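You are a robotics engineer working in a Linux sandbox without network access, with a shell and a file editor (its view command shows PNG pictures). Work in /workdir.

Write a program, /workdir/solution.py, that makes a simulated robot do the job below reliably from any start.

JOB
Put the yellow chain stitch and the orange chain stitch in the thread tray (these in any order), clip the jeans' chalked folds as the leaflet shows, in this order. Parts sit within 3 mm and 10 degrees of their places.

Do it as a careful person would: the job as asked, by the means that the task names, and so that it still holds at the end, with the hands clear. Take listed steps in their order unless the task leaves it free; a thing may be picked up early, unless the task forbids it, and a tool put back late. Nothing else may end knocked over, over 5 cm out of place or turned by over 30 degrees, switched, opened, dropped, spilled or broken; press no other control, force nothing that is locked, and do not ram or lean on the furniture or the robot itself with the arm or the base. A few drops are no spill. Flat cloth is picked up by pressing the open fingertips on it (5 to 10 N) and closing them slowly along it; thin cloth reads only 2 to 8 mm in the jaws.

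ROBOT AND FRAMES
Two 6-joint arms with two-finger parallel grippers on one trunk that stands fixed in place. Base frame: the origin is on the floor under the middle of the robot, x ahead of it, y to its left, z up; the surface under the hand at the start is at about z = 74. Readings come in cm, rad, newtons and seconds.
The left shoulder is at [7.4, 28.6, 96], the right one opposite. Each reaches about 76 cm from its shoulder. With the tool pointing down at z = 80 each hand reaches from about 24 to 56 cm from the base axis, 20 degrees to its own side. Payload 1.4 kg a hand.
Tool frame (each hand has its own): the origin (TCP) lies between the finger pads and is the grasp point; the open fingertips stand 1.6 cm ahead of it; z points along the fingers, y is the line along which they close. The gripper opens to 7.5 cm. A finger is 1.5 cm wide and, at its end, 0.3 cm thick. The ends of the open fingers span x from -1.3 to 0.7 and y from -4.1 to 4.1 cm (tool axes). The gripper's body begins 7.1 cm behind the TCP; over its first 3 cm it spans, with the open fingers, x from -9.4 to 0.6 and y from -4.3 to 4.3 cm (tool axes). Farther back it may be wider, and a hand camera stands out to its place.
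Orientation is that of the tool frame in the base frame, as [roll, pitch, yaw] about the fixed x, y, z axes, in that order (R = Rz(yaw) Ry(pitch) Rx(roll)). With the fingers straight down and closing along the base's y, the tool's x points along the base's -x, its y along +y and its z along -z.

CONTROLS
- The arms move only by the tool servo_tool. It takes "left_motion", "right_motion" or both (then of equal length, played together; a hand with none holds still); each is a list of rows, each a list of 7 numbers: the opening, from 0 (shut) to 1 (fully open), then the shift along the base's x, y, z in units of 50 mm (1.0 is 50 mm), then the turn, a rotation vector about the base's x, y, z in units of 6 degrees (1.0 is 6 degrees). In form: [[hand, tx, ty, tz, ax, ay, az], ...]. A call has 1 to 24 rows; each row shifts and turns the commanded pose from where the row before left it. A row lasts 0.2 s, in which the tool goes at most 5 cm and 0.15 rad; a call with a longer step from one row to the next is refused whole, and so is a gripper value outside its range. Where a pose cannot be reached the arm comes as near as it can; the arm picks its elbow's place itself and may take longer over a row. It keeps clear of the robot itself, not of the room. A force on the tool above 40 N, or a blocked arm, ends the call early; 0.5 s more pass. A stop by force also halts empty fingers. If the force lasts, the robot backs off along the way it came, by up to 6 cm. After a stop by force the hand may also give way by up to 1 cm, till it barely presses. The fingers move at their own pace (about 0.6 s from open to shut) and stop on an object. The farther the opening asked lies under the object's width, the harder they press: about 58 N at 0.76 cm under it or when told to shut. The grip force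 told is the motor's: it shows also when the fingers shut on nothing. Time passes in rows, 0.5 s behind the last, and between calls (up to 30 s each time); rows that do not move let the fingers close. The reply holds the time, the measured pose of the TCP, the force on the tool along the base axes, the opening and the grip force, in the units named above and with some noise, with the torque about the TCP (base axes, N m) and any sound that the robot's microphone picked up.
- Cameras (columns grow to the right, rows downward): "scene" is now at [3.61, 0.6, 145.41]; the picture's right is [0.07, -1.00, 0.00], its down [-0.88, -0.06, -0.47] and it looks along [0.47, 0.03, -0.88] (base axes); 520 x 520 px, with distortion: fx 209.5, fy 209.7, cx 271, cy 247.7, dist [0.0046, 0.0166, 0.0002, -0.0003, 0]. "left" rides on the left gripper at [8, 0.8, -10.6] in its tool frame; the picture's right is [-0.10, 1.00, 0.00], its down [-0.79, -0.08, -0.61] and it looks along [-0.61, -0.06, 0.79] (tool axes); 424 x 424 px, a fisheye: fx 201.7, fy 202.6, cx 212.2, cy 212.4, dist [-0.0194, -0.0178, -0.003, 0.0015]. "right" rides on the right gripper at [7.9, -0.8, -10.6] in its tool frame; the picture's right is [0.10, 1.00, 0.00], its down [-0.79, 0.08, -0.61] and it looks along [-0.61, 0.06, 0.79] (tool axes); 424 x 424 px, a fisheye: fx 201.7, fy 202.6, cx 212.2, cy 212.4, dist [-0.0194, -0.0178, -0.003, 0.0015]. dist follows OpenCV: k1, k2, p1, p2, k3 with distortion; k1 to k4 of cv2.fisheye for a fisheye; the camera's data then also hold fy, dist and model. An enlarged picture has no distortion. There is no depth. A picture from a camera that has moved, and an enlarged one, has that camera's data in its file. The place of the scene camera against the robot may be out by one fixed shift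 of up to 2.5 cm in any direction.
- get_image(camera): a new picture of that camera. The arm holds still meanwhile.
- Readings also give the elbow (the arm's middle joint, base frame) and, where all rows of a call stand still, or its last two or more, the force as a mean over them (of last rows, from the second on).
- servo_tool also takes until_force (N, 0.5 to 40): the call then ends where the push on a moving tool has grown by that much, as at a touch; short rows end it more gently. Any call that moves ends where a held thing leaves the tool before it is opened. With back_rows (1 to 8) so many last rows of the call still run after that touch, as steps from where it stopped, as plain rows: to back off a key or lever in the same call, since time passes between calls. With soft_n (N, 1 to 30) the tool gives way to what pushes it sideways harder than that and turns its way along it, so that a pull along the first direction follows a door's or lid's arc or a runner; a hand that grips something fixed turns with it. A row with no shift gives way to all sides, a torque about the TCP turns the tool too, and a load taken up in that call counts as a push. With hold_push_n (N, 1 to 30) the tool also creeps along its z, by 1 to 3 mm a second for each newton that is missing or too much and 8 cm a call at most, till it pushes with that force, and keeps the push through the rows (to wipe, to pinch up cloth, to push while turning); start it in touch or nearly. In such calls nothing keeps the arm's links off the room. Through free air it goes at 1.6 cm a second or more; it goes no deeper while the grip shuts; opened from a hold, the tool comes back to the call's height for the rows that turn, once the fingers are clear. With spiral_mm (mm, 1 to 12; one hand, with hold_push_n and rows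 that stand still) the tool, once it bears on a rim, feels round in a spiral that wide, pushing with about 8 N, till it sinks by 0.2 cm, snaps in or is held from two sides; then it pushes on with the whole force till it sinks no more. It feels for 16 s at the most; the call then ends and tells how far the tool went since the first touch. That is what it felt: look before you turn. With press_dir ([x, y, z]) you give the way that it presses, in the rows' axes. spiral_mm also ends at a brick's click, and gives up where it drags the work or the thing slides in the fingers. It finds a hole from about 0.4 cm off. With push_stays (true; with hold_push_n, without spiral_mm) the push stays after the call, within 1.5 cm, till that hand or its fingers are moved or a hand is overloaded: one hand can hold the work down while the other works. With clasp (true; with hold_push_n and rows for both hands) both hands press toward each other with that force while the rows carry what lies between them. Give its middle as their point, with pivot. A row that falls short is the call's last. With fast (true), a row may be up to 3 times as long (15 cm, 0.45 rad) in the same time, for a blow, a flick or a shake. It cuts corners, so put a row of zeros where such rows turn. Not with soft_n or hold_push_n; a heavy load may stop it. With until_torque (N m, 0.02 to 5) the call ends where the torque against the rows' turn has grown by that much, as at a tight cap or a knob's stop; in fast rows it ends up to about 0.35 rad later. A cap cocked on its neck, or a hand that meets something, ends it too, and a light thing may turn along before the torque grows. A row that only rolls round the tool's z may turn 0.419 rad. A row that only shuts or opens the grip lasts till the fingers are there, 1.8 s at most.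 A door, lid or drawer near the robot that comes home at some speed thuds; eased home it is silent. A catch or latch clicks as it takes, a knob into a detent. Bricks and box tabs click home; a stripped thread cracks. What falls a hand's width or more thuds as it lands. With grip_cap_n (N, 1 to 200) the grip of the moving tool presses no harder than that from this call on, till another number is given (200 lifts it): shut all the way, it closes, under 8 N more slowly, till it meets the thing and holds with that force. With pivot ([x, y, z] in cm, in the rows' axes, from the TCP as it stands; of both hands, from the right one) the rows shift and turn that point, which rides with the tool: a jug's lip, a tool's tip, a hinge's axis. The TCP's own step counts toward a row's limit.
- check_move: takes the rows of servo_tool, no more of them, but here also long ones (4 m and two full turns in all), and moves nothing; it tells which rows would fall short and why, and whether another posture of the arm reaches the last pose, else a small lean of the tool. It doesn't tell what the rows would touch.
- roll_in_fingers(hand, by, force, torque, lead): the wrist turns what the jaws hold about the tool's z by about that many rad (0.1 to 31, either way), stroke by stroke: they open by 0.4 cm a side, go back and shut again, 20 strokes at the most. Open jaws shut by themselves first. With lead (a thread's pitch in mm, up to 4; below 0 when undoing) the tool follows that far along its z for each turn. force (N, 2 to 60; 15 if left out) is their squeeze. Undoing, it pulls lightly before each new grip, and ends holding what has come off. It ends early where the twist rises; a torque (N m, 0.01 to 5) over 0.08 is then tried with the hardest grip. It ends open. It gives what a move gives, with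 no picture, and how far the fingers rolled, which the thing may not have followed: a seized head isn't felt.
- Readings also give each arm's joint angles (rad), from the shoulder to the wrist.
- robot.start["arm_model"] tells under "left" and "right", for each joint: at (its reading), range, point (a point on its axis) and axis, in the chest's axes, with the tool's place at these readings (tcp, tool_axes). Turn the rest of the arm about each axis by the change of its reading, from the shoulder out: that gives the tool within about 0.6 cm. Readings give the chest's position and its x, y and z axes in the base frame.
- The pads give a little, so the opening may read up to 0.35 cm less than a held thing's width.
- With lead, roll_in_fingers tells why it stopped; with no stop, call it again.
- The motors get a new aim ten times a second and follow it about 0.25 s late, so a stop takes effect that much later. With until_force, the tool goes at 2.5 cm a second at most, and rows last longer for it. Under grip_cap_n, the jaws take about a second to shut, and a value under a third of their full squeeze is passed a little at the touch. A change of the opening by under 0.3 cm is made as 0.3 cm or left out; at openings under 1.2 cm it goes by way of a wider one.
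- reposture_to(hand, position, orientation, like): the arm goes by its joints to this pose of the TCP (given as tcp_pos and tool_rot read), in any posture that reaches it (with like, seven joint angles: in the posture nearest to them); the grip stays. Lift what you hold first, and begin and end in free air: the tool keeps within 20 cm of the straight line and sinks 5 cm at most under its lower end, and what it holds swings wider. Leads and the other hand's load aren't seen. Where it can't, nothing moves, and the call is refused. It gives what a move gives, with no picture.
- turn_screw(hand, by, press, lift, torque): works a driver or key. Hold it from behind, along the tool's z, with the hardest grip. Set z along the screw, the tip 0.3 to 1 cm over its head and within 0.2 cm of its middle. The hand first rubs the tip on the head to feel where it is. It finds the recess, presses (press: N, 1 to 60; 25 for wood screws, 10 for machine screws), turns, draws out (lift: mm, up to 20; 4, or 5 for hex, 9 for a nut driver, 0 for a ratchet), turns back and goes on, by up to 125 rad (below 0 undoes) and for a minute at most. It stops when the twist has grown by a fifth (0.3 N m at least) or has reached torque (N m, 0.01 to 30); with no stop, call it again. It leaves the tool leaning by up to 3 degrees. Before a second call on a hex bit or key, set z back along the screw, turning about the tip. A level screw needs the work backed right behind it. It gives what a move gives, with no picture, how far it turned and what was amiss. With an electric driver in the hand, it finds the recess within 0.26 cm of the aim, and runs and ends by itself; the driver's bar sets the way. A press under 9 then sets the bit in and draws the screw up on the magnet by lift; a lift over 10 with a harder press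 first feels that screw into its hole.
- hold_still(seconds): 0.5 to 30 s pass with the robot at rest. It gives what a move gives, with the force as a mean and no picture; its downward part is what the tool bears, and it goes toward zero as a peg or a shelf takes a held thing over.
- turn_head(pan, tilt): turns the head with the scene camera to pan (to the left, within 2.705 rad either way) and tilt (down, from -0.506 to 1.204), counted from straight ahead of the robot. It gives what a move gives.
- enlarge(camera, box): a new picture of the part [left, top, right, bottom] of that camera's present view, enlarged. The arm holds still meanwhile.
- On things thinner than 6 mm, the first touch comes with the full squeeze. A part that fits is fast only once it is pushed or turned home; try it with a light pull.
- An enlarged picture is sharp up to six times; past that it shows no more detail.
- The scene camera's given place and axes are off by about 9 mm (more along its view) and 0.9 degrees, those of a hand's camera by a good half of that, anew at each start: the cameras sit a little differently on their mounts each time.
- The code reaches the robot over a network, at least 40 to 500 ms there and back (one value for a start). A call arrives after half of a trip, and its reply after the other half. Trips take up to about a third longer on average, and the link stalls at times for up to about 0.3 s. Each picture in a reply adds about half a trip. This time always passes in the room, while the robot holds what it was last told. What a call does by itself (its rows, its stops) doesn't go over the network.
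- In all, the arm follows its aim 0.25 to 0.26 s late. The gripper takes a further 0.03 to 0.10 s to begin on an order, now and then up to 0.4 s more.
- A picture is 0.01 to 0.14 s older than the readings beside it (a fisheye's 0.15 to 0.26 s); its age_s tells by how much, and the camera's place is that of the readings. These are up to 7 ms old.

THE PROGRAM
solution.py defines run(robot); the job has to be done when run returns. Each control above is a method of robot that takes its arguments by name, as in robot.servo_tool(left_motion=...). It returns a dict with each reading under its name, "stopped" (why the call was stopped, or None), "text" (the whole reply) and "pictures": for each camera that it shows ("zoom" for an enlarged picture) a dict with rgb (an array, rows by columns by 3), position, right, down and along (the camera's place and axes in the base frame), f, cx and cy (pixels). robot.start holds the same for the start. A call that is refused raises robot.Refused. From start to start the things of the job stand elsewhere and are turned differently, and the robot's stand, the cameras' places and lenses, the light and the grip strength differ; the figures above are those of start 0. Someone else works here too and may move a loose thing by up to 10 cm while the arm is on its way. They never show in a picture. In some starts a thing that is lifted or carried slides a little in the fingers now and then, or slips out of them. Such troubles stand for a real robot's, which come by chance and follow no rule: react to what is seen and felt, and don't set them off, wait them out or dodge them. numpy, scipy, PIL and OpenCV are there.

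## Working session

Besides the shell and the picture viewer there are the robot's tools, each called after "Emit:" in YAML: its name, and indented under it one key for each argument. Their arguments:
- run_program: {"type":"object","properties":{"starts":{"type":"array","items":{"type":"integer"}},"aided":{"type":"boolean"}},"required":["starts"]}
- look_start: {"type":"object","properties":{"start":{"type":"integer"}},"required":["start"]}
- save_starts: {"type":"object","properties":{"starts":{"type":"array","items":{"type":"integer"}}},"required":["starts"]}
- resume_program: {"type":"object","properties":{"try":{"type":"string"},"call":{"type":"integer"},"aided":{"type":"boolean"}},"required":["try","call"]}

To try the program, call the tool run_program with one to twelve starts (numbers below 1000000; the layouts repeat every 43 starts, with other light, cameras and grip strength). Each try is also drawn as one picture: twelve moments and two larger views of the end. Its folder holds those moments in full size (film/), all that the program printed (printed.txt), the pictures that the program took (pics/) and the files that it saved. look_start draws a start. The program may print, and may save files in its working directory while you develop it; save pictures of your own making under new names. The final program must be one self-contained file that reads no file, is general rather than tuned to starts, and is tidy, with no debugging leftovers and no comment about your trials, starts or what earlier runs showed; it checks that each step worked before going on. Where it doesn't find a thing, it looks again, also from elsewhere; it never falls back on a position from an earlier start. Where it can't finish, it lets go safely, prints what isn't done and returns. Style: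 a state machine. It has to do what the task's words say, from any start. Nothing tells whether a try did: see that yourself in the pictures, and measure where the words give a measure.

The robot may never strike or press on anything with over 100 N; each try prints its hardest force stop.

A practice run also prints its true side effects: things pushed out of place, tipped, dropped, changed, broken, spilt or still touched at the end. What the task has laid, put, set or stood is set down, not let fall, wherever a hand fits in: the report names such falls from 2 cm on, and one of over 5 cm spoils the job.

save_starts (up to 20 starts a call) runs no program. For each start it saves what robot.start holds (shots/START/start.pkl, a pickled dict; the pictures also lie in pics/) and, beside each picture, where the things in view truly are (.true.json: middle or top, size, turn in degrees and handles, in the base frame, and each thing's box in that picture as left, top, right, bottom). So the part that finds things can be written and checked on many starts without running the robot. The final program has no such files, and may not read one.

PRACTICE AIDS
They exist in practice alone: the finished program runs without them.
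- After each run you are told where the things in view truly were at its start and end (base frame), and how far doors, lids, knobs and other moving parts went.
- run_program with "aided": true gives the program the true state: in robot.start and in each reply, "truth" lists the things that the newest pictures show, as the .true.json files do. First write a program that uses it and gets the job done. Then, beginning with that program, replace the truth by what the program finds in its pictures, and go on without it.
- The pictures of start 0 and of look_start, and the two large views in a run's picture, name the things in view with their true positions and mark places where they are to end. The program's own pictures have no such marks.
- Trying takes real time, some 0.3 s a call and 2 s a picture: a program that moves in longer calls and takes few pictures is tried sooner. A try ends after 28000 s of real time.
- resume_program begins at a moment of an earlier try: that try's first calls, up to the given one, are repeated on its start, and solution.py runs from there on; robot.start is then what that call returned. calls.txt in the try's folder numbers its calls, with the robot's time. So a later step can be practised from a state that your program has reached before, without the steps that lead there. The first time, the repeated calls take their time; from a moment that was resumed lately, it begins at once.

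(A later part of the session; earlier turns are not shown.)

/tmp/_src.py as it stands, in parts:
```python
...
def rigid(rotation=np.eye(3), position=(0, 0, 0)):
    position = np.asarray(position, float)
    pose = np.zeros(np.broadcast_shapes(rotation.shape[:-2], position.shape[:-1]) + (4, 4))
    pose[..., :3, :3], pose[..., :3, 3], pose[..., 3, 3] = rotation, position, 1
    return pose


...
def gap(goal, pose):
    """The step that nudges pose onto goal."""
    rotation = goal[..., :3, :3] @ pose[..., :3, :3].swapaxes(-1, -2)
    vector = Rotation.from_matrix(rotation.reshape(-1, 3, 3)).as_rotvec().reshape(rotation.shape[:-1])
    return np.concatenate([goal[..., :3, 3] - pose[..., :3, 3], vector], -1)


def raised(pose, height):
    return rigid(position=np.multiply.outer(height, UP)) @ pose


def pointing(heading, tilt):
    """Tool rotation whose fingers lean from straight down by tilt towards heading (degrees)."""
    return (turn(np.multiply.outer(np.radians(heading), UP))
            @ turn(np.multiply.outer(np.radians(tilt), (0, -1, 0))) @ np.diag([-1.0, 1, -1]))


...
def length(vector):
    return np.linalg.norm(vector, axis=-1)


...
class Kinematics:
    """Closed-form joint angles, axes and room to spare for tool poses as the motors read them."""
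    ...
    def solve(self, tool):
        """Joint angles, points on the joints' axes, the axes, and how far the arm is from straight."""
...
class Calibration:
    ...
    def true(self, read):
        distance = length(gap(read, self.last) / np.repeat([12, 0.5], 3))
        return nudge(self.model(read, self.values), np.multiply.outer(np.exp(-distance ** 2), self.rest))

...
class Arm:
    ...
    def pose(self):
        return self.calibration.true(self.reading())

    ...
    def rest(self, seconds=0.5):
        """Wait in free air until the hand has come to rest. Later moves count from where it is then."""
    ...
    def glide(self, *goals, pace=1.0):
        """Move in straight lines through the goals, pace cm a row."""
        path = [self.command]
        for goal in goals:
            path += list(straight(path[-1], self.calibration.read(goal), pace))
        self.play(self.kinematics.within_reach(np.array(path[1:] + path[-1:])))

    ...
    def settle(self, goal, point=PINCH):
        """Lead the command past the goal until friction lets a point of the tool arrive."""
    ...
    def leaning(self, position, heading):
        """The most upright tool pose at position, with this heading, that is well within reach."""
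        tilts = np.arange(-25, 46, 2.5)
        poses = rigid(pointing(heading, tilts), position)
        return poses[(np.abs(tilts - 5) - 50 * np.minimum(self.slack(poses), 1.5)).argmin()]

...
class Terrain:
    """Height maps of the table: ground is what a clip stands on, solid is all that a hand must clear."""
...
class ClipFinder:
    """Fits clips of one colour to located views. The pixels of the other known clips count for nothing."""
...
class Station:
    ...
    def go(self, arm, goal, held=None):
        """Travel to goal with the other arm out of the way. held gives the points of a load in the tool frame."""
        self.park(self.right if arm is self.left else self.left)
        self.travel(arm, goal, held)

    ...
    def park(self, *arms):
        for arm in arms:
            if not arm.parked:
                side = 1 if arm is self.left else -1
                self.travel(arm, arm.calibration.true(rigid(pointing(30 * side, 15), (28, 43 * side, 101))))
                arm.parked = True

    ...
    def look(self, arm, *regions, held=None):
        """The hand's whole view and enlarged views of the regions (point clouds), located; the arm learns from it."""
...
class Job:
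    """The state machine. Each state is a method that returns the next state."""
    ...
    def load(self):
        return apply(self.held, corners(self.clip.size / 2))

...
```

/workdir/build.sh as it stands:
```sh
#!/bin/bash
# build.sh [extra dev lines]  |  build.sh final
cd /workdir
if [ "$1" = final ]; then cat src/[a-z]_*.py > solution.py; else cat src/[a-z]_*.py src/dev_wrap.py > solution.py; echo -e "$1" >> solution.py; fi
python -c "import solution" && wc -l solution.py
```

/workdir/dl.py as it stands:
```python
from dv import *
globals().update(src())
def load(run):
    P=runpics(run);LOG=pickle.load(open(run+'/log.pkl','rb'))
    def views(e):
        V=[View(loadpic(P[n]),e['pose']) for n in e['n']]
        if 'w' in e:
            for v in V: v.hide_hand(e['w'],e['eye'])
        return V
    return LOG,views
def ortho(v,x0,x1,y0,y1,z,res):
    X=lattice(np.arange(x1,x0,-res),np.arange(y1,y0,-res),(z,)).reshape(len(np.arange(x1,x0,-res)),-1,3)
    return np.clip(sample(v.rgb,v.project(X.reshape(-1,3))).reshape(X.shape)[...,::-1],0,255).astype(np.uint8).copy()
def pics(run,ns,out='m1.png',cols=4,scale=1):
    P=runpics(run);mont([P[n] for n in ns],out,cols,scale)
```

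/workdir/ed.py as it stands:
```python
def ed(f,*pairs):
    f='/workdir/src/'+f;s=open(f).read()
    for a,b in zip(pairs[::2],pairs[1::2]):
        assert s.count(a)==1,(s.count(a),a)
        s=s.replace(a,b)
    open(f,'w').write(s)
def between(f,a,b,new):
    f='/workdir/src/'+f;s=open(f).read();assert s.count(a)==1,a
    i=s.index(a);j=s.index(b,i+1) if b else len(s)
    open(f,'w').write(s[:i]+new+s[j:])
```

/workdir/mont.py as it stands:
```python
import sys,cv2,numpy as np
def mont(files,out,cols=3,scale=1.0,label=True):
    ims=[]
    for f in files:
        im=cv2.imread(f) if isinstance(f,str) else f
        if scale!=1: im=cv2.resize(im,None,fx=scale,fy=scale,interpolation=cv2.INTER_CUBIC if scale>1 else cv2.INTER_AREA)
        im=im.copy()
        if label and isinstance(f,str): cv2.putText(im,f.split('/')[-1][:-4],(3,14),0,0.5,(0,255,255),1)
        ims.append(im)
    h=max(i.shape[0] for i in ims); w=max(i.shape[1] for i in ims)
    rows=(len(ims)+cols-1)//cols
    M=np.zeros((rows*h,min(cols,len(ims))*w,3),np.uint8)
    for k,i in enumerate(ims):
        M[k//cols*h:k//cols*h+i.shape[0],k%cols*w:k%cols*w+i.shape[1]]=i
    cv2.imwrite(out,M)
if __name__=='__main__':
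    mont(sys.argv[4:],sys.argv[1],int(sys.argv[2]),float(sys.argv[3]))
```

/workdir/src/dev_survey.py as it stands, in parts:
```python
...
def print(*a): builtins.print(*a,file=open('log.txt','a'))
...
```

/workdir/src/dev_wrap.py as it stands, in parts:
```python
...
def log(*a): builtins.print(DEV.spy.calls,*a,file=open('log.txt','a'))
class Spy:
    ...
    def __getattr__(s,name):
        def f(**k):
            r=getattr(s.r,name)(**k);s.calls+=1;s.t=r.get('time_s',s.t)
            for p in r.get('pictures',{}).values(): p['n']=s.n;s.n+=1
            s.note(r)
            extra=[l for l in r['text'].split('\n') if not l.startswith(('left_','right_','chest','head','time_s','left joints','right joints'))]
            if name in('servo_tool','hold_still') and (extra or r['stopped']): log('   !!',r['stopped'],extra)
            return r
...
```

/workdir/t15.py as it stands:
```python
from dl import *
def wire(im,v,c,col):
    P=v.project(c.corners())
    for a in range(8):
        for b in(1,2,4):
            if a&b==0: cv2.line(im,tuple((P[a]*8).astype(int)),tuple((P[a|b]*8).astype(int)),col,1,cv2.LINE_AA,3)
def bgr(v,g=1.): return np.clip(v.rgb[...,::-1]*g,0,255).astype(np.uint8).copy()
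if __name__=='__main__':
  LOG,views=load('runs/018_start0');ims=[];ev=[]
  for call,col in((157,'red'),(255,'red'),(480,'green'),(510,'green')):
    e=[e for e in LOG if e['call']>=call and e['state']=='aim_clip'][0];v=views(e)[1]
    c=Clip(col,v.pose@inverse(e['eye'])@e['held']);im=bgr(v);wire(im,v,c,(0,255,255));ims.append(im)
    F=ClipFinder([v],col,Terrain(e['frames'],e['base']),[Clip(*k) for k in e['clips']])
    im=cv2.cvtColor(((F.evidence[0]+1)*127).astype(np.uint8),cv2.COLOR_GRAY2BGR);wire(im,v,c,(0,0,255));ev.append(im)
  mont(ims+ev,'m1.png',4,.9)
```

```bash
cd /workdir && for s in 2 3 6; do echo == $s; grep -E "CHECK|EXC|FAILED" runs/019_start$s/log.txt | cut -c1-170 | sed 's/placed \[[0-9, ]*\]//'; done
```

```text
== 2
172   CHECK red [ 0.05 12.23 79.93] S90/1 m0.96 m0.97  TRUE [ 0.  12.3 80. ] yaw 90 tilt 0
206   CHECK red [ 0.03 11.84 79.92] S90/0 m0.98 m0.98  TRUE [ 0.  11.8 80. ] yaw 90 tilt 0
239   CHECK red [ 0.03 11.96 79.93] S92/0 m0.98 m0.98  TRUE [ 0. 12. 80.] yaw 90 tilt 0
272   CHECK red [ 0.03  7.91 80.  ] S90/0 m0.96 m0.97  TRUE [ 0.   7.9 80. ] yaw 90 tilt 0
308   CHECK red [ 0.1   3.79 79.89] S90/1 m0.96 m0.97  TRUE [ 0.   3.8 80. ] yaw 90 tilt 0
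316   look left pics [109, 110] FAILED pred [0. 0. 0. 0. 0. 0.] jeans [-0.05  0.04  0.03] tries 7
343   CHECK red [ 0.08  3.5  79.9 ] S91/1 m0.98 m0.98  TRUE [ 0.   3.5 80. ] yaw 90 tilt 0
379   CHECK red [ 0.05 -0.35 79.92] S90/1 m0.96 m0.97  TRUE [ 0.  -0.4 80. ] yaw 90 tilt 0
410   CHECK red [ 0.04 -0.41 79.92] S90/1 m0.95 m0.97  TRUE [ 0.  -0.4 80. ] yaw 90 tilt 0
443   CHECK red [ 0.04 -0.51 79.93] S90/1 m0.96 m0.98  TRUE [ 0.  -0.5 80. ] yaw 90 tilt 0
481   CHECK red [ 0.04 -4.61 79.91] S90/1 m0.96 m0.97  TRUE [ 0.  -4.6 80. ] yaw 90 tilt 0
513   CHECK red [ 0.04 -4.62 79.9 ] S90/1 m0.95 m0.98  TRUE [ 0.  -4.6 80. ] yaw 90 tilt 0
550   CHECK red [ 0.03 -4.68 79.91] S90/1 m0.95 m0.98  TRUE [ 0.  -4.7 80. ] yaw 90 tilt 0
586   CHECK green [ 7.78 12.25 79.45] S90/1 m0.94 m0.96  TRUE [ 7.8 12.3 79.5] yaw -90 tilt 0
618   CHECK green [ 7.85  7.47 79.39] S-89/1 m0.95 m0.96  TRUE [ 7.8  7.5 79.5] yaw -90 tilt 0
656   CHECK green [-7.74 12.39 79.4 ] S-91/0 m0.97 m0.97  TRUE [-7.8 12.4 79.5] yaw 90 tilt 0
672   EXC Blocked('the hand stayed behind')
715   EXC Blocked('the hand stayed behind')
762   CHECK green [-7.78  7.33 79.38] S89/1 m0.97 m0.97  TRUE [-7.8  7.3 79.5] yaw -91 tilt 0
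== 3
164   CHECK red [ 0.06 12.26 79.91] S89/1 m0.93 m0.97  TRUE [ 0.  12.3 80. ] yaw 89 tilt 0
200   CHECK red [ 0.04 11.88 79.95] S92/0 m0.98 m0.98  TRUE [ 0.  11.9 80. ] yaw 90 tilt 0
237   CHECK red [ 0.03  8.   79.94] S90/1 m0.98 m0.97  TRUE [ 0.  8. 80.] yaw 90 tilt 0
272   CHECK red [ 0.04  7.66 79.91] S90/0 m0.98 m0.99  TRUE [ 0.   7.7 80. ] yaw 90 tilt 0
305   CHECK red [ 0.03  7.77 79.93] S90/1 m0.98 m0.98  TRUE [ 0.   7.8 80. ] yaw 90 tilt 0
339   CHECK red [ 0.01  3.8  79.95] S90/1 m0.98 m0.97  TRUE [ 0.   3.8 80. ] yaw 90 tilt 0
379   CHECK red [ 0.02 -0.49 79.95] S90/1 m0.75 m0.98  TRUE [ 0.  -0.5 80. ] yaw 90 tilt 0
417   CHECK red [-0.02 -4.63 79.58] S92/0 m0.99 m0.95  TRUE [ 0.  -4.6 80. ] yaw 90 tilt 0
449   CHECK red [ 0.03 -4.62 79.94] S89/1 m0.96 m0.98  TRUE [ 0.  -4.6 80. ] yaw 90 tilt 0
482   CHECK red [ 0.02 -4.54 79.95] S89/0 m0.95 m0.98  TRUE [ 0.  -4.5 80. ] yaw 90 tilt 0
515   CHECK red [ 0.01 -4.64 79.95] S89/0 m0.96 m0.98  TRUE [ 0.  -4.6 80. ] yaw 90 tilt 0
543   CHECK green [-11.65   1.    79.5 ] S61/0 m0.97 m0.47  TRUE [-11.6   1.1  79.5] yaw 60 tilt 0
580   CHECK green [ 7.76 12.22 79.46] S-90/0 m0.99 m0.96  TRUE [ 7.8 12.3 79.5] yaw -90 tilt 0
606   CHECK green [-11.62   1.19  79.5 ] S61/0 m0.97 m0.42  TRUE [-11.6   1.3  79.5] yaw -120 tilt 0
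642   CHECK green [ 7.76  7.3  79.51] S-90/2 m0.99 m0.96  TRUE [ 7.8  7.3 79.5] yaw 90 tilt 0
674   CHECK green [-7.8  12.43 79.43] S-90/0 m0.97 m0.96  TRUE [-7.8 12.5 79.5] yaw 90 tilt 0
709   CHECK green [-7.81  7.35 79.45] S90/1 m0.98 m0.98  TRUE [-7.8  7.4 79.5] yaw 90 tilt 0
== 6
128   look right pics [53, 54] FAILED pred [0. 0. 0. 0. 0. 0.] jeans [ 0.    0.03 -0.01] tries 7
168   CHECK red [ 0.05 12.32 79.92] S90/1 m0.97 m0.98  TRUE [ 0.  12.4 80. ] yaw 90 tilt 0
202   CHECK red [ 0.02 11.84 79.94] S91/0 m0.98 m0.98  TRUE [ 0.  11.8 80. ] yaw 90 tilt 0
233   CHECK red [ 0.01 11.91 79.94] S91/0 m0.99 m0.98  TRUE [ 0.  11.9 80. ] yaw 90 tilt 0
266   CHECK red [ 0.14  7.9  79.82] S90/0 m0.98 m0.98  TRUE [ 0.   7.9 80. ] yaw 90 tilt 0
300   CHECK red [ 0.08  3.78 79.91] S91/1 m0.97 m0.98  TRUE [ 0.   3.8 80. ] yaw 89 tilt 0
331   CHECK red [ 0.07  3.85 79.91] S91/1 m0.96 m0.98  TRUE [ 0.   3.9 80. ] yaw 90 tilt 0
363   CHECK red [ 0.08  3.87 79.89] S91/1 m0.95 m0.98  TRUE [ 0.   3.9 80. ] yaw 90 tilt 0
395   CHECK red [ 0.07  3.85 79.88] S91/1 m0.96 m0.98  TRUE [ 0.   3.9 80. ] yaw 90 tilt 0
429   CHECK red [ 0.1  -0.44 79.84] S91/0 m0.97 m0.98  TRUE [ 0.  -0.4 80. ] yaw 90 tilt 0
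461   CHECK red [ 0.11 -4.71 79.82] S90/0 m0.99 m0.99  TRUE [ 0.  -4.7 80. ] yaw 90 tilt 0
495   CHECK green [ 7.8  12.38 79.4 ] S90/0 m0.98 m0.96  TRUE [ 7.8 12.4 79.5] yaw 89 tilt 0
528   CHECK green [ 7.84  7.52 79.43] S91/1 m0.97 m0.95  TRUE [ 7.8  7.5 79.5] yaw 90 tilt 0
561   CHECK green [-7.77 12.31 79.42] S90/1 m0.99 m0.97  TRUE [-7.8 12.3 79.5] yaw 90 tilt 0
574   EXC Blocked('stopped in row 17 (right hand): the arm was blocked; the commanded pose is now the measured one')
575   EXC Blocked('stopped in row 2 (right hand): the arm was blocked; the commanded pose is now the measured one')
577   EXC Blocked('stopped in row 3 (right hand): the arm was blocked; the commanded pose is now the measured one')
579   EXC Blocked('stopped in row 2 (right hand): the arm was blocked; the commanded pose is now the measured one')
593   look right pics [196, 197] FAILED pred [0. 0. 0. 0. 0. 0.] jeans [-0.08  0.05  0.08] tries 7
597   look right pics [198, 199] FAILED pred [0. 0. 0. 0. 0. 0.] jeans [-0.08  0.05  0.08] tries 7
625   CHECK green [  5.94 -12.94  79.5 ] S180/0 m0.97 m0.10  TRUE [  5.9 -10.6  78.3] yaw 179 tilt 90
763   EXC Stuck('could not clip mark 9')
```

```bash
cd /workdir && grep -v "stops so far: [0-9]'\]$" runs/019_start6/log.txt | awk '$1>=561 && $1<=640' | cut -c1-230; echo; grep -v "stops so far" runs/019_start2/log.txt | awk '$1>=656 && $1<=700' | cut -c1-200; sed -n 570,584p runs/019_start6/calls.txt | cut -c1-300
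```

```text
561   look right pics [187, 188] OK pred [-0.09  0.02  0.01  0.03  0.08  0.12] jeans [-0.08  0.05  0.08] tries 1
561   CHECK green [-7.77 12.31 79.42] S90/1 m0.99 m0.97 placed [0, 1, 2, 3, 4, 5, 6, 7] TRUE [-7.8 12.3 79.5] yaw 90 tilt 0
561 choose_clip t=800
561   grasp right [ -1.33 -40.88  75.48] h-79 t-36 w 1.1 cost 6.9 cpu 3.1
561 reach_clip t=800
568   look right pics [189, 190] OK pred [-0.04 -0.05 -0.22 -0.05  0.21  0.12] jeans [-0.08  0.05  0.08] tries 1
568   refit True green [ -1.59 -39.57  74.65] L-78n m1.00 TRUE [ -1.6 -39.6  74.6] yaw 66 tilt 90
568   grasp right [ -1.31 -40.92  75.48] h-78 t-36 w 1.1 cost 7.0 cpu 0.8
568 grip_clip t=821
573   grip 0 -> 1.05 [ -1.1  -40.91  75.74] h-79 t-38
573 carry_clip t=829
574    !! stopped in row 17 (right hand): the arm was blocked; the commanded pose is now the measured one ['the right forearm leant on something, up to 33 N', 'stops so far: 1', 'stopped in row 17 (right hand): the arm was blocked
574   EXC Blocked('stopped in row 17 (right hand): the arm was blocked; the commanded pose is now the measured one')
574 recover t=833
575    !! stopped in row 2 (right hand): the arm was blocked; the commanded pose is now the measured one ['the right forearm leant on something, up to 16 N', 'stops so far: 2', 'stopped in row 2 (right hand): the arm was blocked; 
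575   EXC Blocked('stopped in row 2 (right hand): the arm was blocked; the commanded pose is now the measured one')
575 recover t=834
576   grip 2.45 -> 2.45 [  7.84 -49.83  90.58] h-71 t-7
577    !! stopped in row 3 (right hand): the arm was blocked; the commanded pose is now the measured one ['the right forearm leant on something, up to 26 N', 'stops so far: 3', 'stopped in row 3 (right hand): the arm was blocked; 
577   EXC Blocked('stopped in row 3 (right hand): the arm was blocked; the commanded pose is now the measured one')
577 recover t=836
578   grip 3.85 -> 3.88 [  8.33 -49.88  89.85] h-71 t-7
579    !! stopped in row 2 (right hand): the arm was blocked; the commanded pose is now the measured one ['the right forearm leant on something, up to 12 N', 'stops so far: 4', 'stopped in row 2 (right hand): the arm was blocked; 
579   EXC Blocked('stopped in row 2 (right hand): the arm was blocked; the commanded pose is now the measured one')
579 recover t=838
580   grip 5.279999999999999 -> 5.27 [  8.35 -49.87  89.62] h-70 t-7
581 find_clips t=842
585   overview [191, 192, 193] True [-0.01  0.02 -0.   -0.01 -0.   -0.  ] tries 1
585 inspect_clips t=847
585 choose_clip t=847
585   grasp right [ -1.31 -40.92  75.48] h-78 t-36 w 1.1 cost 7.0 cpu 0.0
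585 sweep t=847
589   look right pics [194, 195] OK pred [-0.03  0.02  0.03 -0.05 -0.24 -0.22] jeans [-0.08  0.05  0.08] tries 1
589   unseen green [ 11.76 -58.51  74.65] L120n m0.79 TRUE [ 11.6 -58.3  74.6] yaw -149 tilt 90
589 inspect_clips t=852
593   look right pics [196, 197] FAILED pred [0. 0. 0. 0. 0. 0.] jeans [-0.08  0.05  0.08] tries 7
593   refit True green [ 11.36 -58.2   74.55] L122w m0.96 TRUE [ 11.6 -58.3  74.6] yaw -149 tilt 90
593 inspect_clips t=859
593 choose_clip t=859
593   grasp right [ 10.46 -56.76  75.69] h-58 t42 w 1.3 cost 7.6 cpu 3.3
593 reach_clip t=859
597   look right pics [198, 199] FAILED pred [0. 0. 0. 0. 0. 0.] jeans [-0.08  0.05  0.08] tries 7
597   refit True green [ 11.43 -58.04  74.55] L121w m0.97 TRUE [ 11.6 -58.3  74.6] yaw -149 tilt 90
597   grasp right [ 10.54 -56.59  75.69] h-59 t42 w 1.3 cost 7.6 cpu 1.5
597 grip_clip t=868
600   grip 0 -> 1.22 [ 10.6  -56.65  75.68] h-59 t42
600 carry_clip t=875
602   goal green [  5.94 -12.94  79.5 ] S180/0 m1.00
602 set_clip t=883
605   look right pics [200, 201] OK pred [-0.03 -0.14 -0.12 -0.06  0.11 -0.02] jeans [-0.08  0.05  0.08] tries 1
605   held [-0.48  0.    1.9 ] change [-0.05  0.   -0.03] at [  5.95 -13.16  80.13] m0.03 TRUE [  6.  -13.1  79.9] yaw -180 tilt 1
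608   look right pics [202, 203] OK pred [-0.02 -0.13 -0.09 -0.01  0.11 -0.02] jeans [-0.08  0.05  0.08] tries 1
608   held [-0.49  0.    1.9 ] change [-0.01  0.    0.01] at [  5.95 -13.16  80.12] m0.10 TRUE [  6.  -13.1  79.9] yaw -180 tilt 1
619 PUSH time_s: 901.8
620 BACK None [1.5, 0.4, 0.2]
621   grip 2.7 -> 2.72 [  5.53 -14.11  81.1 ] h-91 t-49
622 check_clip t=909
625   look right pics [204, 205] OK pred [-0.02 -0.08 -0.09 -0.06  0.09  0.07] jeans [-0.08  0.06  0.08] tries 1
625   refit False green [  5.94 -12.94  79.5 ] S180/0 m0.97 TRUE [  5.9 -10.6  78.3] yaw 179 tilt 90
625   CHECK green [  5.94 -12.94  79.5 ] S180/0 m0.97 m0.10 placed [0, 1, 2, 3, 4, 5, 6, 7] TRUE [  5.9 -10.6  78.3] yaw 179 tilt 90
625 find_clips t=910
629   overview [206, 207, 208] True [-0.01 -0.02 -0.01  0.01 -0.01 -0.  ] tries 1
629   unseen green [  5.84 -10.62  78.25] L89w m0.94 TRUE [  5.9 -10.6  78.3] yaw 179 tilt 90
629 inspect_clips t=916
633   look right pics [209, 210] OK pred [-0.1   0.    0.05 -0.06 -0.17 -0.32] jeans [-0.08  0.06  0.08] tries 1
633   refit True green [  5.83 -10.61  78.25] L89w m0.97 TRUE [  5.9 -10.6  78.3] yaw 179 tilt 90
633 inspect_clips t=924
633 choose_clip t=924
633   grasp right [ 5.85 -8.99 79.46] h89 t-30 w 1.3 cost 8.8 cpu 3.4
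633 reach_clip t=924
637   look right pics [211, 212] OK pred [-0.13  0.1  -0.06  0.06 -0.23 -0.2 ] jeans [-0.08  0.06  0.08] tries 1
637   refit False green [  5.83 -10.61  78.25] L89w m0.97 TRUE [  5.9 -10.6  78.3] yaw 179 tilt 90
637   grasp right [ 5.85 -8.99 79.46] h89 t-30 w 1.3 cost 8.8 cpu 0.3
637 find_clips t=934

656   look right pics [207, 208] OK pred [ 0.04 -0.   -0.02  0.01  0.07 -0.1 ] jeans [-0.13  0.07  0.06] tries 1
656   CHECK green [-7.74 12.39 79.4 ] S-91/0 m0.97 m0.97 placed [0, 1, 2, 3, 4, 5, 6, 7] TRUE [-7.8 12.4 79.5] yaw 90 tilt 0
656 choose_clip t=970
656   grasp right [  2.23 -40.57  75.66] h-94 t-36 w 1.3 cost 8.1 cpu 3.5
656 reach_clip t=970
661   look right pics [209, 210] OK pred [-0.15  0.05 -0.21  0.04  0.01  0.12] jeans [-0.13  0.07  0.06] tries 1
661   refit True green [  2.37 -38.86  74.55] L-94w m0.96 TRUE [  2.4 -38.9  74.6] yaw 176 tilt 90
661   grasp right [  2.25 -40.58  75.66] h-94 t-36 w 1.3 cost 8.1 cpu 0.6
661 grip_clip t=984
663   grip 0 -> 1.22 [  2.16 -40.61  75.72] h-94 t-36
663 carry_clip t=989
665    !! None ["right hand out of reach, approached as far as the arm can: row 16 (row 16: the arm would meet the robot's body; short by 0.4 cm and 0.017 rad)"]
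665   goal green [-11.64   1.05  79.5 ] S90/0 m1.00
665 set_clip t=998
668   look right pics [211, 212] OK pred [-0.02 -0.   -0.08 -0.05  0.15 -0.05] jeans [-0.13  0.07  0.06] tries 1
668   held [ 0.61 -0.    2.  ] change [-0.12 -0.    0.01] at [-11.12   0.61  80.92] m0.98 TRUE [-11.3   0.6  81. ] yaw -91 tilt 3
669    !! None ["right hand out of reach, approached as far as the arm can: row 1 (row 1: the arm would meet the robot's body; short by 0.7 cm and 0.052 rad)"]
670    !! None ["right hand out of reach, approached as far as the arm can: row 1 (row 1: the arm would meet the robot's body; short by 0.6 cm and 0.0 rad)"]
671    !! None ["right hand out of reach, approached as far as the arm can: row 1 (row 1: the arm would meet the robot's body; short by 0.7 cm and 0.0 rad)"]
672    !! None ["right hand out of reach, approached as far as the arm can: row 1 (row 1: the arm would meet the robot's body; short by 0.8 cm and 0.0 rad)"]
672   EXC Blocked('the hand stayed behind')
672 recover t=1004
673    !! None ["right hand out of reach, approached as far as the arm can: row 2 (row 2: the arm would meet the robot's body; short by 0.6 cm and 0.0 rad)"]
674   grip 2.62 -> 2.62 [-12.24   0.71  82.51] h-2 t52
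675 find_clips t=1009
680   overview [213, 214, 215] True [ 0.01  0.03  0.03 -0.01  0.01 -0.01] tries 1
680   unseen green [-11.2    0.71  79.5 ] S88/0 m0.94 TRUE [-11.2   0.7  79.5] yaw -90 tilt 0
680 inspect_clips t=1015
685   look right pics [216, 217] OK pred [ 0.04  0.04 -0.02 -0.05  0.01 -0.14] jeans [-0.13  0.06  0.06] tries 1
685   refit True green [-11.23   0.65  79.5 ] S89/0 m0.94 TRUE [-11.2   0.7  79.5] yaw -90 tilt 0
685 inspect_clips t=1027
685 choose_clip t=1027
685   grasp left [-11.23   0.79  81.25] h-91 t12 w 1.1 cost 1.9 cpu 0.1
685 reach_clip t=1027
692   look left pics [218, 219] OK pred [ 0.03  0.01 -0.02  0.18 -0.06  0.24] jeans [-0.13  0.06  0.06] tries 1
692   refit True green [-11.14   0.83  79.5 ] S90/0 m0.97 TRUE [-11.2   0.7  79.5] yaw -90 tilt 0
692   grasp left [-11.14   0.96  81.25] h-90 t12 w 1.1 cost 1.9 cpu 0.7
692 grip_clip t=1044
695   grip 0 -> 1.06 [-11.29   0.91  81.  ] h-90 t12
695 carry_clip t=1050
696   goal green [-7.94  7.35 79.5 ] S90/0 m1.00
696 set_clip t=1052
699   look left pics [220, 221] OK pred [-0.01 -0.11  0.02  0.08  0.   -0.09] jeans [-0.13  0.07  0.06] tries 1
699   held [0.12 0.   1.4 ] change [-0.11  0.   -0.09] at [-8.02  6.87 81.55] m0.42 TRUE [-8.1  6.9 81.5] yaw -91 tilt 0
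570 825.0 s servo_tool
571 826.1 s servo_tool
572 827.1 s servo_tool
573 828.8 s servo_tool
574 832.8 s servo_tool
575 833.8 s servo_tool
576 835.1 s servo_tool
577 836.3 s servo_tool
578 837.5 s servo_tool
579 838.4 s servo_tool
580 839.7 s servo_tool
581 841.7 s servo_tool
582 846.6 s servo_tool
583 846.7 s enlarge
584 846.9 s enlarge
```

View /workdir/runs/019_start6/film.png

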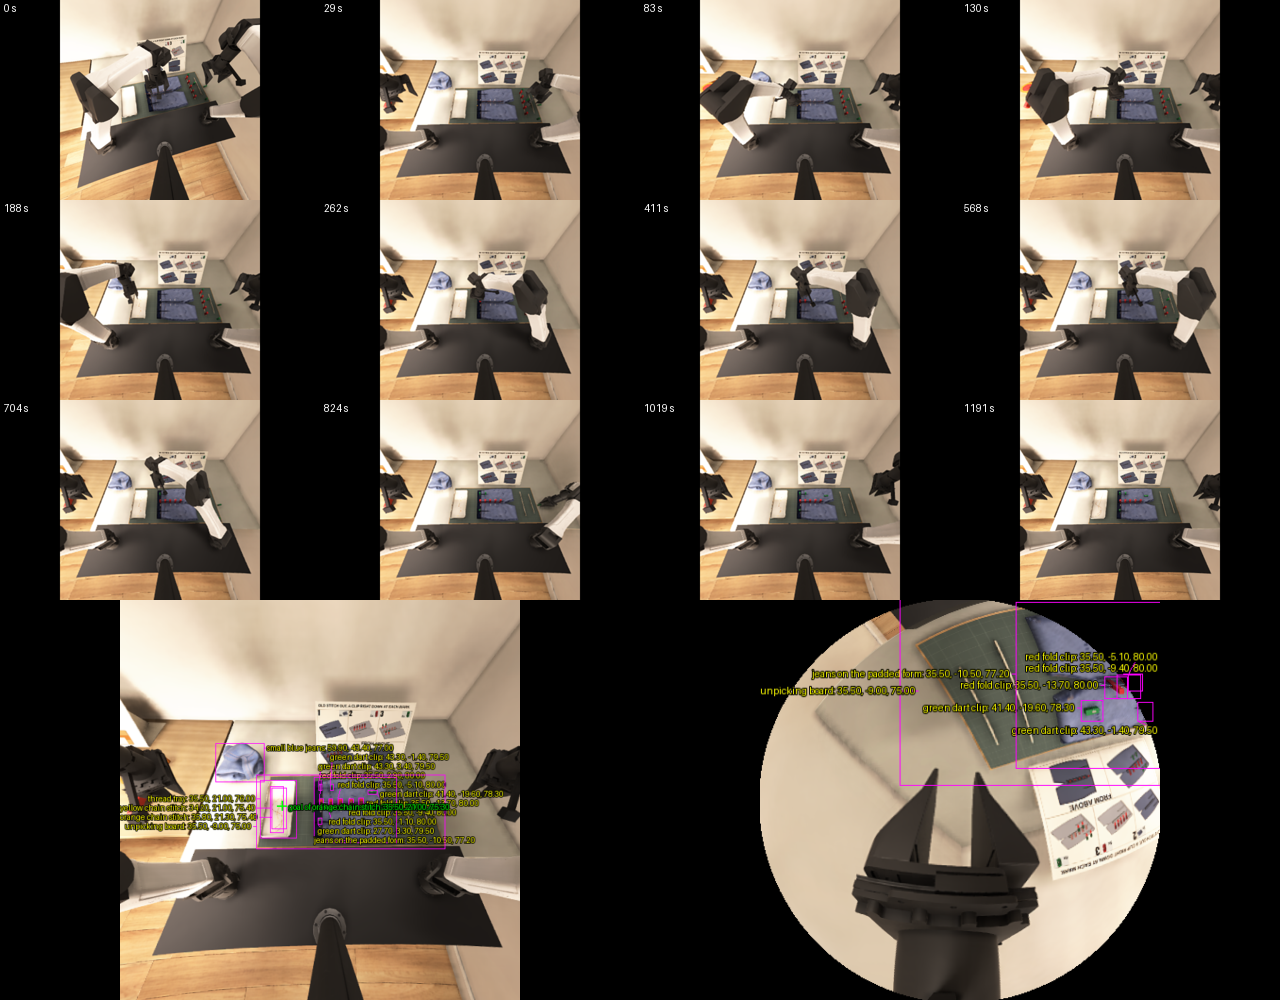

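```bash
cd /workdir && ls runs/019_start6/ runs/019_start6/film; cat dv.py; cat > t18.py <<'E'
from t15 import *
import pickle
S=pickle.load(open('shots/6/start.pkl','rb'))
K=Kinematics(S['arm_model']['right'],S['chest position'])
B=np.array([35.5,-9,0])
for p,h,t in(((-1.1,-40.91,75.74),-79,-38),((7.84,-49.83,90.58),-71,-7),((8.35,-49.87,89.62),-70,-7)):
    T=rigid(pointing(h,t),B+p);a,P,ax,st=K.solve(T);print(a.round(2),st.round(1));print(P.round(1))
print(K.links,K.limits)
E
python t18.py
```

```text
runs/019_start6/:
calls.txt
film
film.png
log.pkl
log.txt
pics
printed.txt
solution.py

runs/019_start6/film:
00_0s.png
01_29s.png
02_83s.png
03_130s.png
04_188s.png
05_262s.png
06_411s.png
07_568s.png
08_704s.png
09_824s.png
10_1019s.png
11_1191s.png
import glob,os,pickle,sys,time
from off import loadpic
from mont import mont
import numpy as np,cv2
np.set_printoptions(precision=2,suppress=True,linewidth=220)
def src(*names):
    g={}
    code=''.join(open(f).read() for f in sorted(glob.glob('/workdir/src/[a-z]_*.py')) if not names or os.path.basename(f)[0] in names)
    open('/tmp/_src.py','w').write(code)
    exec(compile(code,'/tmp/_src.py','exec'),g);return g
def runpics(run): return sorted((f for f in glob.glob(f'{run}/pics/*.png') if not os.path.basename(f).startswith('000')),key=lambda f:int(os.path.basename(f).split('_')[0]))
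def runlog(run): return pickle.load(open(f'{run}/log.pkl','rb'))
[-0.82  1.27  0.78  1.68  0.33  0.46] 3.8
[[  6.  -30.   96. ]
 [  7.4 -31.5  96. ]
 [ 24.5 -49.9 103.8]
 [ 39.8 -66.4  92.3]
 [ 37.  -63.4  86.1]
 [ 37.  -63.4  86.1]]
[-0.72  1.24  0.    2.01  0.06  0.51] -2.8
[[  6.  -30.   96. ]
 [  7.5 -31.3  96. ]
 [ 26.2 -47.8 104.7]
 [ 46.  -65.4 113.9]
 [ 45.4 -64.9 106.5]
 [ 45.4 -64.9 106.5]]
[-0.72  1.26  0.    1.99  0.06  0.5 ] -3.0
[[  6.  -30.   96. ]
 [  7.5 -31.3  96. ]
 [ 26.4 -47.8 104.2]
 [ 46.6 -65.4 112.9]
 [ 46.  -64.9 105.6]
 [ 46.  -64.9 105.6]]
[26.4  25.22  7.4 ] [[-2.8   2.8 ]
 [-1.54  2.06]
 [ 0.2   2.81]
 [-1.3   1.78]
 [-1.54  1.54]
 [-2.06  2.06]]
```

```bash
cd /workdir && cat > t19.py <<'E'
from t15 import *
import sys
LOG,views=load(sys.argv[1]);ims=[];ev=[];col=sys.argv[2]
for call in map(int,sys.argv[3:]):
    e=[e for e in LOG if e['call']>=call][0];v=views(e)[-1]
    F=ClipFinder([v],col,Terrain(e['frames'],e['base']),[])
    ims.append(bgr(v));ev.append(cv2.cvtColor(((F.evidence[0]+1)*127).astype(np.uint8),cv2.COLOR_GRAY2BGR))
mont(ims+ev,'m1.png',len(ims),.75)
E
python t19.py runs/019_start6 green 568 593 605 625 637
```

```text
(no output)
```

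View /workdir/m1.png

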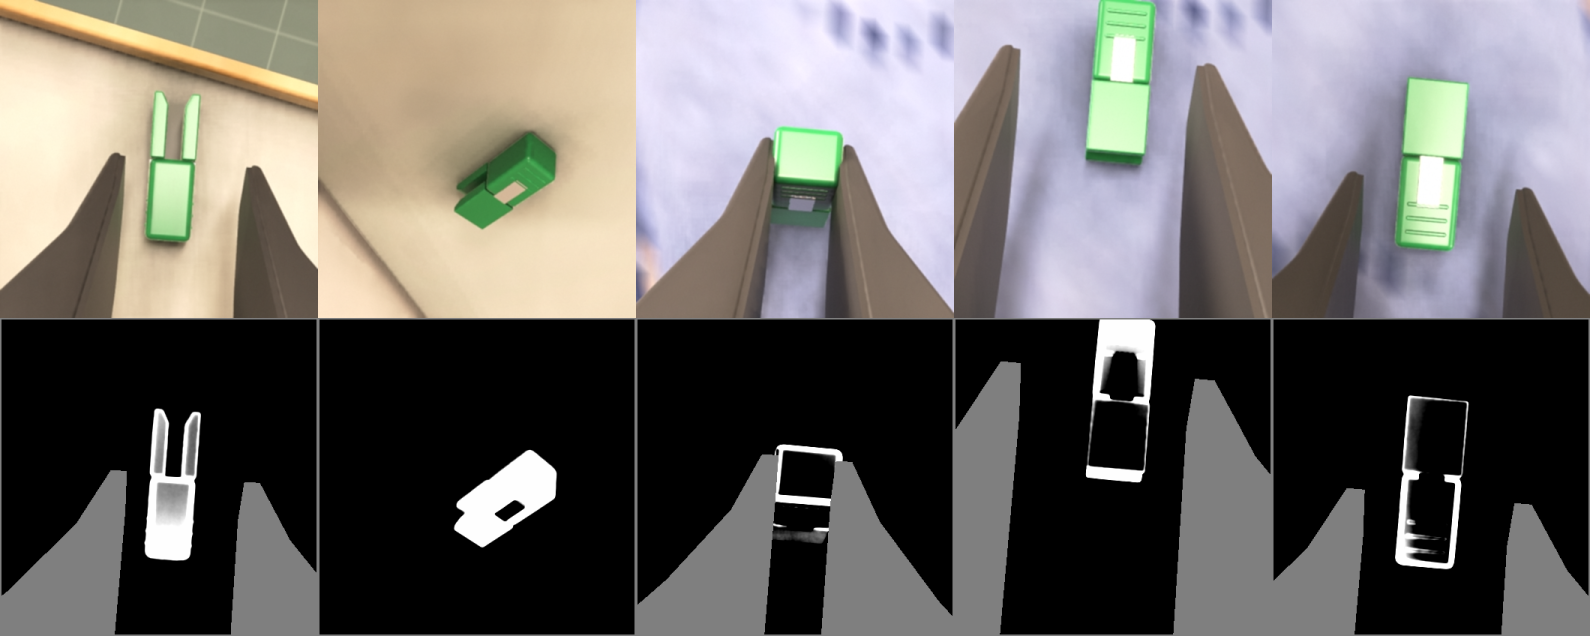

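```bash
cd /workdir && for r in runs/01[6-9]_*; do echo $r $(grep -c "refit False" $r/log.txt) $(grep -c "pinch_thread" $r/log.txt); grep "refit False" $r/log.txt | head -3 | cut -c1-150; done; python - <<'E'
import pickle,glob,numpy as np
for r in sorted(glob.glob('runs/019*')):
    L=pickle.load(open(r+'/log.pkl','rb'));seen={}
    for e in L:
        for t in e['truth'] or []:
            if 'clip' in t['name']: continue
            k=(tuple(t['centre']),round(t.get('yaw',0)))
            if seen.get(t['name'])!=k: print(r[-6:],e['call'],e['state'],t['name'],k);seen[t['name']]=k
print([t for t in L[5]['truth']][:3])
E
```

```text
runs/016_start0 0 5
runs/017_start0 0 0
runs/018_start0 0 2
runs/019_start1 0 2
runs/019_start2 0 2
runs/019_start3 0 2
runs/019_start6 11 2
625   refit False green [  5.94 -12.94  79.5 ] S180/0 m0.97 TRUE [  5.9 -10.6  78.3] yaw 179 tilt 90
637   refit False green [  5.83 -10.61  78.25] L89w m0.97 TRUE [  5.9 -10.6  78.3] yaw 179 tilt 90
650   refit False green [  5.82 -10.6   78.25] L89w m0.97 TRUE [  5.9 -10.6  78.3] yaw 179 tilt 90
start1 9 survey yellow chain stitch ((49.1, -3.9, 77.5), 0)Traceback (most recent call last):
  File "<stdin>", line 7, in <module>
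KeyError: 'centre'
```

```bash
cd /workdir && python - <<'E'
import pickle,glob,numpy as np
for r in sorted(glob.glob('runs/019*')):
    L=pickle.load(open(r+'/log.pkl','rb'));seen={}
    for e in L:
        for t in e['truth'] or []:
            if 'clip' in t['name'] or 'stitch' in t['name']: continue
            k=(tuple(t.get('centre',t.get('top',[0]))),round(t.get('yaw',0)))
            if seen.get(t['name'])!=k: print(r[-6:],e['call'],e['state'],t['name'],k);seen[t['name']]=k
import json
for t in json.load(open('shots/6/pics/000_scene.true.json')) if glob.glob('shots/6/pics/000_scene.true.json') else []: print(t)
E
ls shots shots/6 shots/6/pics
```

```text
start1 9 survey tray ((50.5, 21.0, 75.3), 0)
start1 9 survey jeans on the padded form ((50.5, -10.5, 77.2), -90)
start1 9 survey unpicking board ((50.5, -9.0, 75.0), -90)
start1 9 survey thread tray ((50.5, 21.0, 76.0), 0)
start1 9 survey taking-in leaflet ((85.3, -13.2, 87.3), -85)
start1 99 find_thread small blue jeans ((74.9, 43.4, 77.0), 0)
start2 9 survey tray ((45.5, 26.0, 75.3), 0)
start2 9 survey jeans on the padded form ((45.5, -5.5, 77.2), -90)
start2 9 survey unpicking board ((45.5, -4.0, 75.0), -90)
start2 9 survey thread tray ((45.5, 26.0, 76.0), 0)
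start2 29 survey taking-in leaflet ((75.4, 3.1, 87.3), -92)
start2 105 find_thread small blue jeans ((69.9, 48.4, 77.0), 0)
start3 9 survey tray ((45.5, 31.0, 75.3), 0)
start3 9 survey jeans on the padded form ((45.5, -0.5, 77.2), -90)
start3 9 survey unpicking board ((45.5, 1.0, 75.0), -90)
start3 9 survey thread tray ((45.5, 31.0, 76.0), 0)
start3 9 survey taking-in leaflet ((79.2, 0.9, 87.3), -102)
start3 74 reach_thread small blue jeans ((69.9, 53.4, 77.0), 0)
start6 10 survey tray ((35.5, 21.0, 75.3), 0)
start6 10 survey jeans on the padded form ((35.5, -10.5, 77.2), -90)
start6 10 survey unpicking board ((35.5, -9.0, 75.0), -90)
start6 10 survey thread tray ((35.5, 21.0, 76.0), 0)
start6 10 survey taking-in leaflet ((66.2, -15.9, 87.3), -92)
start6 97 find_thread small blue jeans ((59.9, 43.4, 77.0), 0)
time_s
things
shots:
0
1
10
11
2
3
4
5
6
7
8
9

shots/6:
pics
start.pkl

shots/6/pics:
000_left.json
000_left.png
000_left.true.json
000_right.json
000_right.png
000_right.true.json
000_scene.json
000_scene.png
000_scene.true.json
```

```bash
cd /workdir && python - <<'E'
from ed import *
ed('src/dev_wrap.py',"'left joints','right joints'))","'left joints','right joints','stops so far'))")
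E
cat > /tmp/x.py <<'E'
def experiment(self):
    st=self.station;st.park(*st.arms);arm=st.right;out=[]
    for y in (-25,-3,8):
      for h in (0,40,-40):
        for t in (30,45,55):
          for z in (78,82):
            a=rigid(pointing(h,t),(48,y,z));b=rigid(pointing(h,t),(18,y,z))
            first=gap(a,arm.command)/np.repeat([5,np.radians(6)],3)
            rows=[[.3,*map(float,first)]]+[[.3,-1.3/5,0,0,0,0,0]]*23
            try: r=arm.robot.check_move(right_motion=rows)['text']
            except arm.robot.Refused as e: r='REF '+str(e)
            out.append((y,h,t,z,r))
    pickle.dump(out,open('cm.pkl','wb'))
    def truth():
        r=arm.robot.get_image(camera='scene');log([(t['name'],t.get('centre'),t.get('yaw')) for t in r['truth'] if 'jeans on' in t['name'] or 'tray' in t['name'] or 'board' in t['name']])
    truth()
    for arm,p,d in ((st.right,(-8,-20.5,76.6),(0,1,0)),(st.left,(-8,22.3,77.2),(0,1,0))):
        arm.opening=0;T=arm.leaning(np.array(p),0);st.go(arm,raised(T,6));st.look(arm);arm.glide(T);arm.settle(T)
        for k in range(5):
            r=arm.robot.servo_tool(**{arm.side+'_motion':[[0,0,.05,0,0,0,0]]*4+[[0]*7]*2});arm.readings=r
            log(arm.side,arm.pose()[:3,3],r[arm.side+'_ft_force'],r['stopped'])
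            if length(r[arm.side+'_ft_force'])>20 or r['stopped']: break
        r=arm.robot.servo_tool(**{arm.side+'_motion':[[0,0,-.1,0,0,0,0]]*(2*k+2)+[[0]*7]*2});arm.readings=r;arm.rest()
        arm.glide(raised(arm.pose(),8));st.park(arm);truth()
Job.find_thread=experiment
E
./build.sh "$(cat /tmp/x.py)"
```

```text
1788 solution.pyTraceback (most recent call last):
  File "<stdin>", line 2, in <module>
  File "/workdir/ed.py", line 2, in ed
    f='/workdir/src/'+f;s=open(f).read()
                          ~~~~^^^
FileNotFoundError: [Errno 2] No such file or directory: '/workdir/src/src/dev_wrap.py'
```

Emit:
run_program:
  starts: [2]
  aided: true

```text
start 2: the program ran to its end; ended at 151 s after 130 calls; force stops 0; side effects: none; picture: runs/020_start2/film.png
truly, at the start (base frame, cm): tray top [45.5, 26.0, 75.3], turned 0.0 degrees; red fold clip middle [35.5, -29.0, 77.2], turned 0.0 degrees; red fold clip middle [40.5, -29.0, 77.2], turned 0.0 degrees; red fold clip middle [45.5, -29.0, 77.2], turned 0.0 degrees; red fold clip middle [50.5, -29.0, 77.2], turned 0.0 degrees; red fold clip middle [55.5, -29.0, 77.2], turned 0.0 degrees; green dart clip middle [34.4, -42.1, 75.8], turned -72.0 degrees; green dart clip middle [44.2, -50.4, 75.8], turned -91.0 degrees; green dart clip middle [40.1, -48.8, 75.8], turned 152.0 degrees; green dart clip middle [47.9, -42.9, 74.6], turned 176.0 degrees; jeans on the padded form middle [45.5, -5.5, 77.2], turned -90.0 degrees; unpicking board middle [45.5, -4.0, 75.0], turned -90.0 degrees; thread tray middle [45.5, 26.0, 76.0], turned 0.0 degrees
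truly, at the end (base frame, cm): yellow chain stitch middle [44.1, 1.1, 77.5]; tray top [46.0, 28.4, 75.3], turned -7.0 degrees; red fold clip middle [35.5, -29.0, 77.2], turned 0.0 degrees; red fold clip middle [40.5, -29.0, 77.2], turned 0.0 degrees; red fold clip middle [45.5, -29.0, 77.2], turned 0.0 degrees; red fold clip middle [50.5, -29.0, 77.2], turned 0.0 degrees; red fold clip middle [55.5, -29.0, 77.2], turned 0.0 degrees; green dart clip middle [34.4, -42.1, 75.8], turned -72.0 degrees; green dart clip middle [44.2, -50.4, 75.8], turned -91.0 degrees; green dart clip middle [40.1, -48.8, 75.8], turned 152.0 degrees; green dart clip middle [47.9, -42.9, 74.6], turned 176.0 degrees; thread tray middle [46.0, 28.4, 76.0], turned -7.0 degrees
Not done: the chain stitches are not both in the thread tray.
Not done: no red clip sits right at the mark at x = 0.0, y = 12.0 cm.
Not done: no red clip sits right at the mark at x = 0.0, y = 7.8 cm.
Not done: no red clip sits right at the mark at x = 0.0, y = 3.6 cm.
Not done: no red clip sits right at the mark at x = 0.0, y = -0.6 cm.
Not done: no red clip sits right at the mark at x = 0.0, y = -4.8 cm.
Not done: no green clip sits right at the mark at x = 7.8, y = 12.2 cm.
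Not done: no green clip sits right at the mark at x = 7.8, y = 7.3 cm.
Not done: no green clip sits right at the mark at x = -7.8, y = 12.2 cm.
Not done: no green clip sits right at the mark at x = -7.8, y = 7.3 cm.
```

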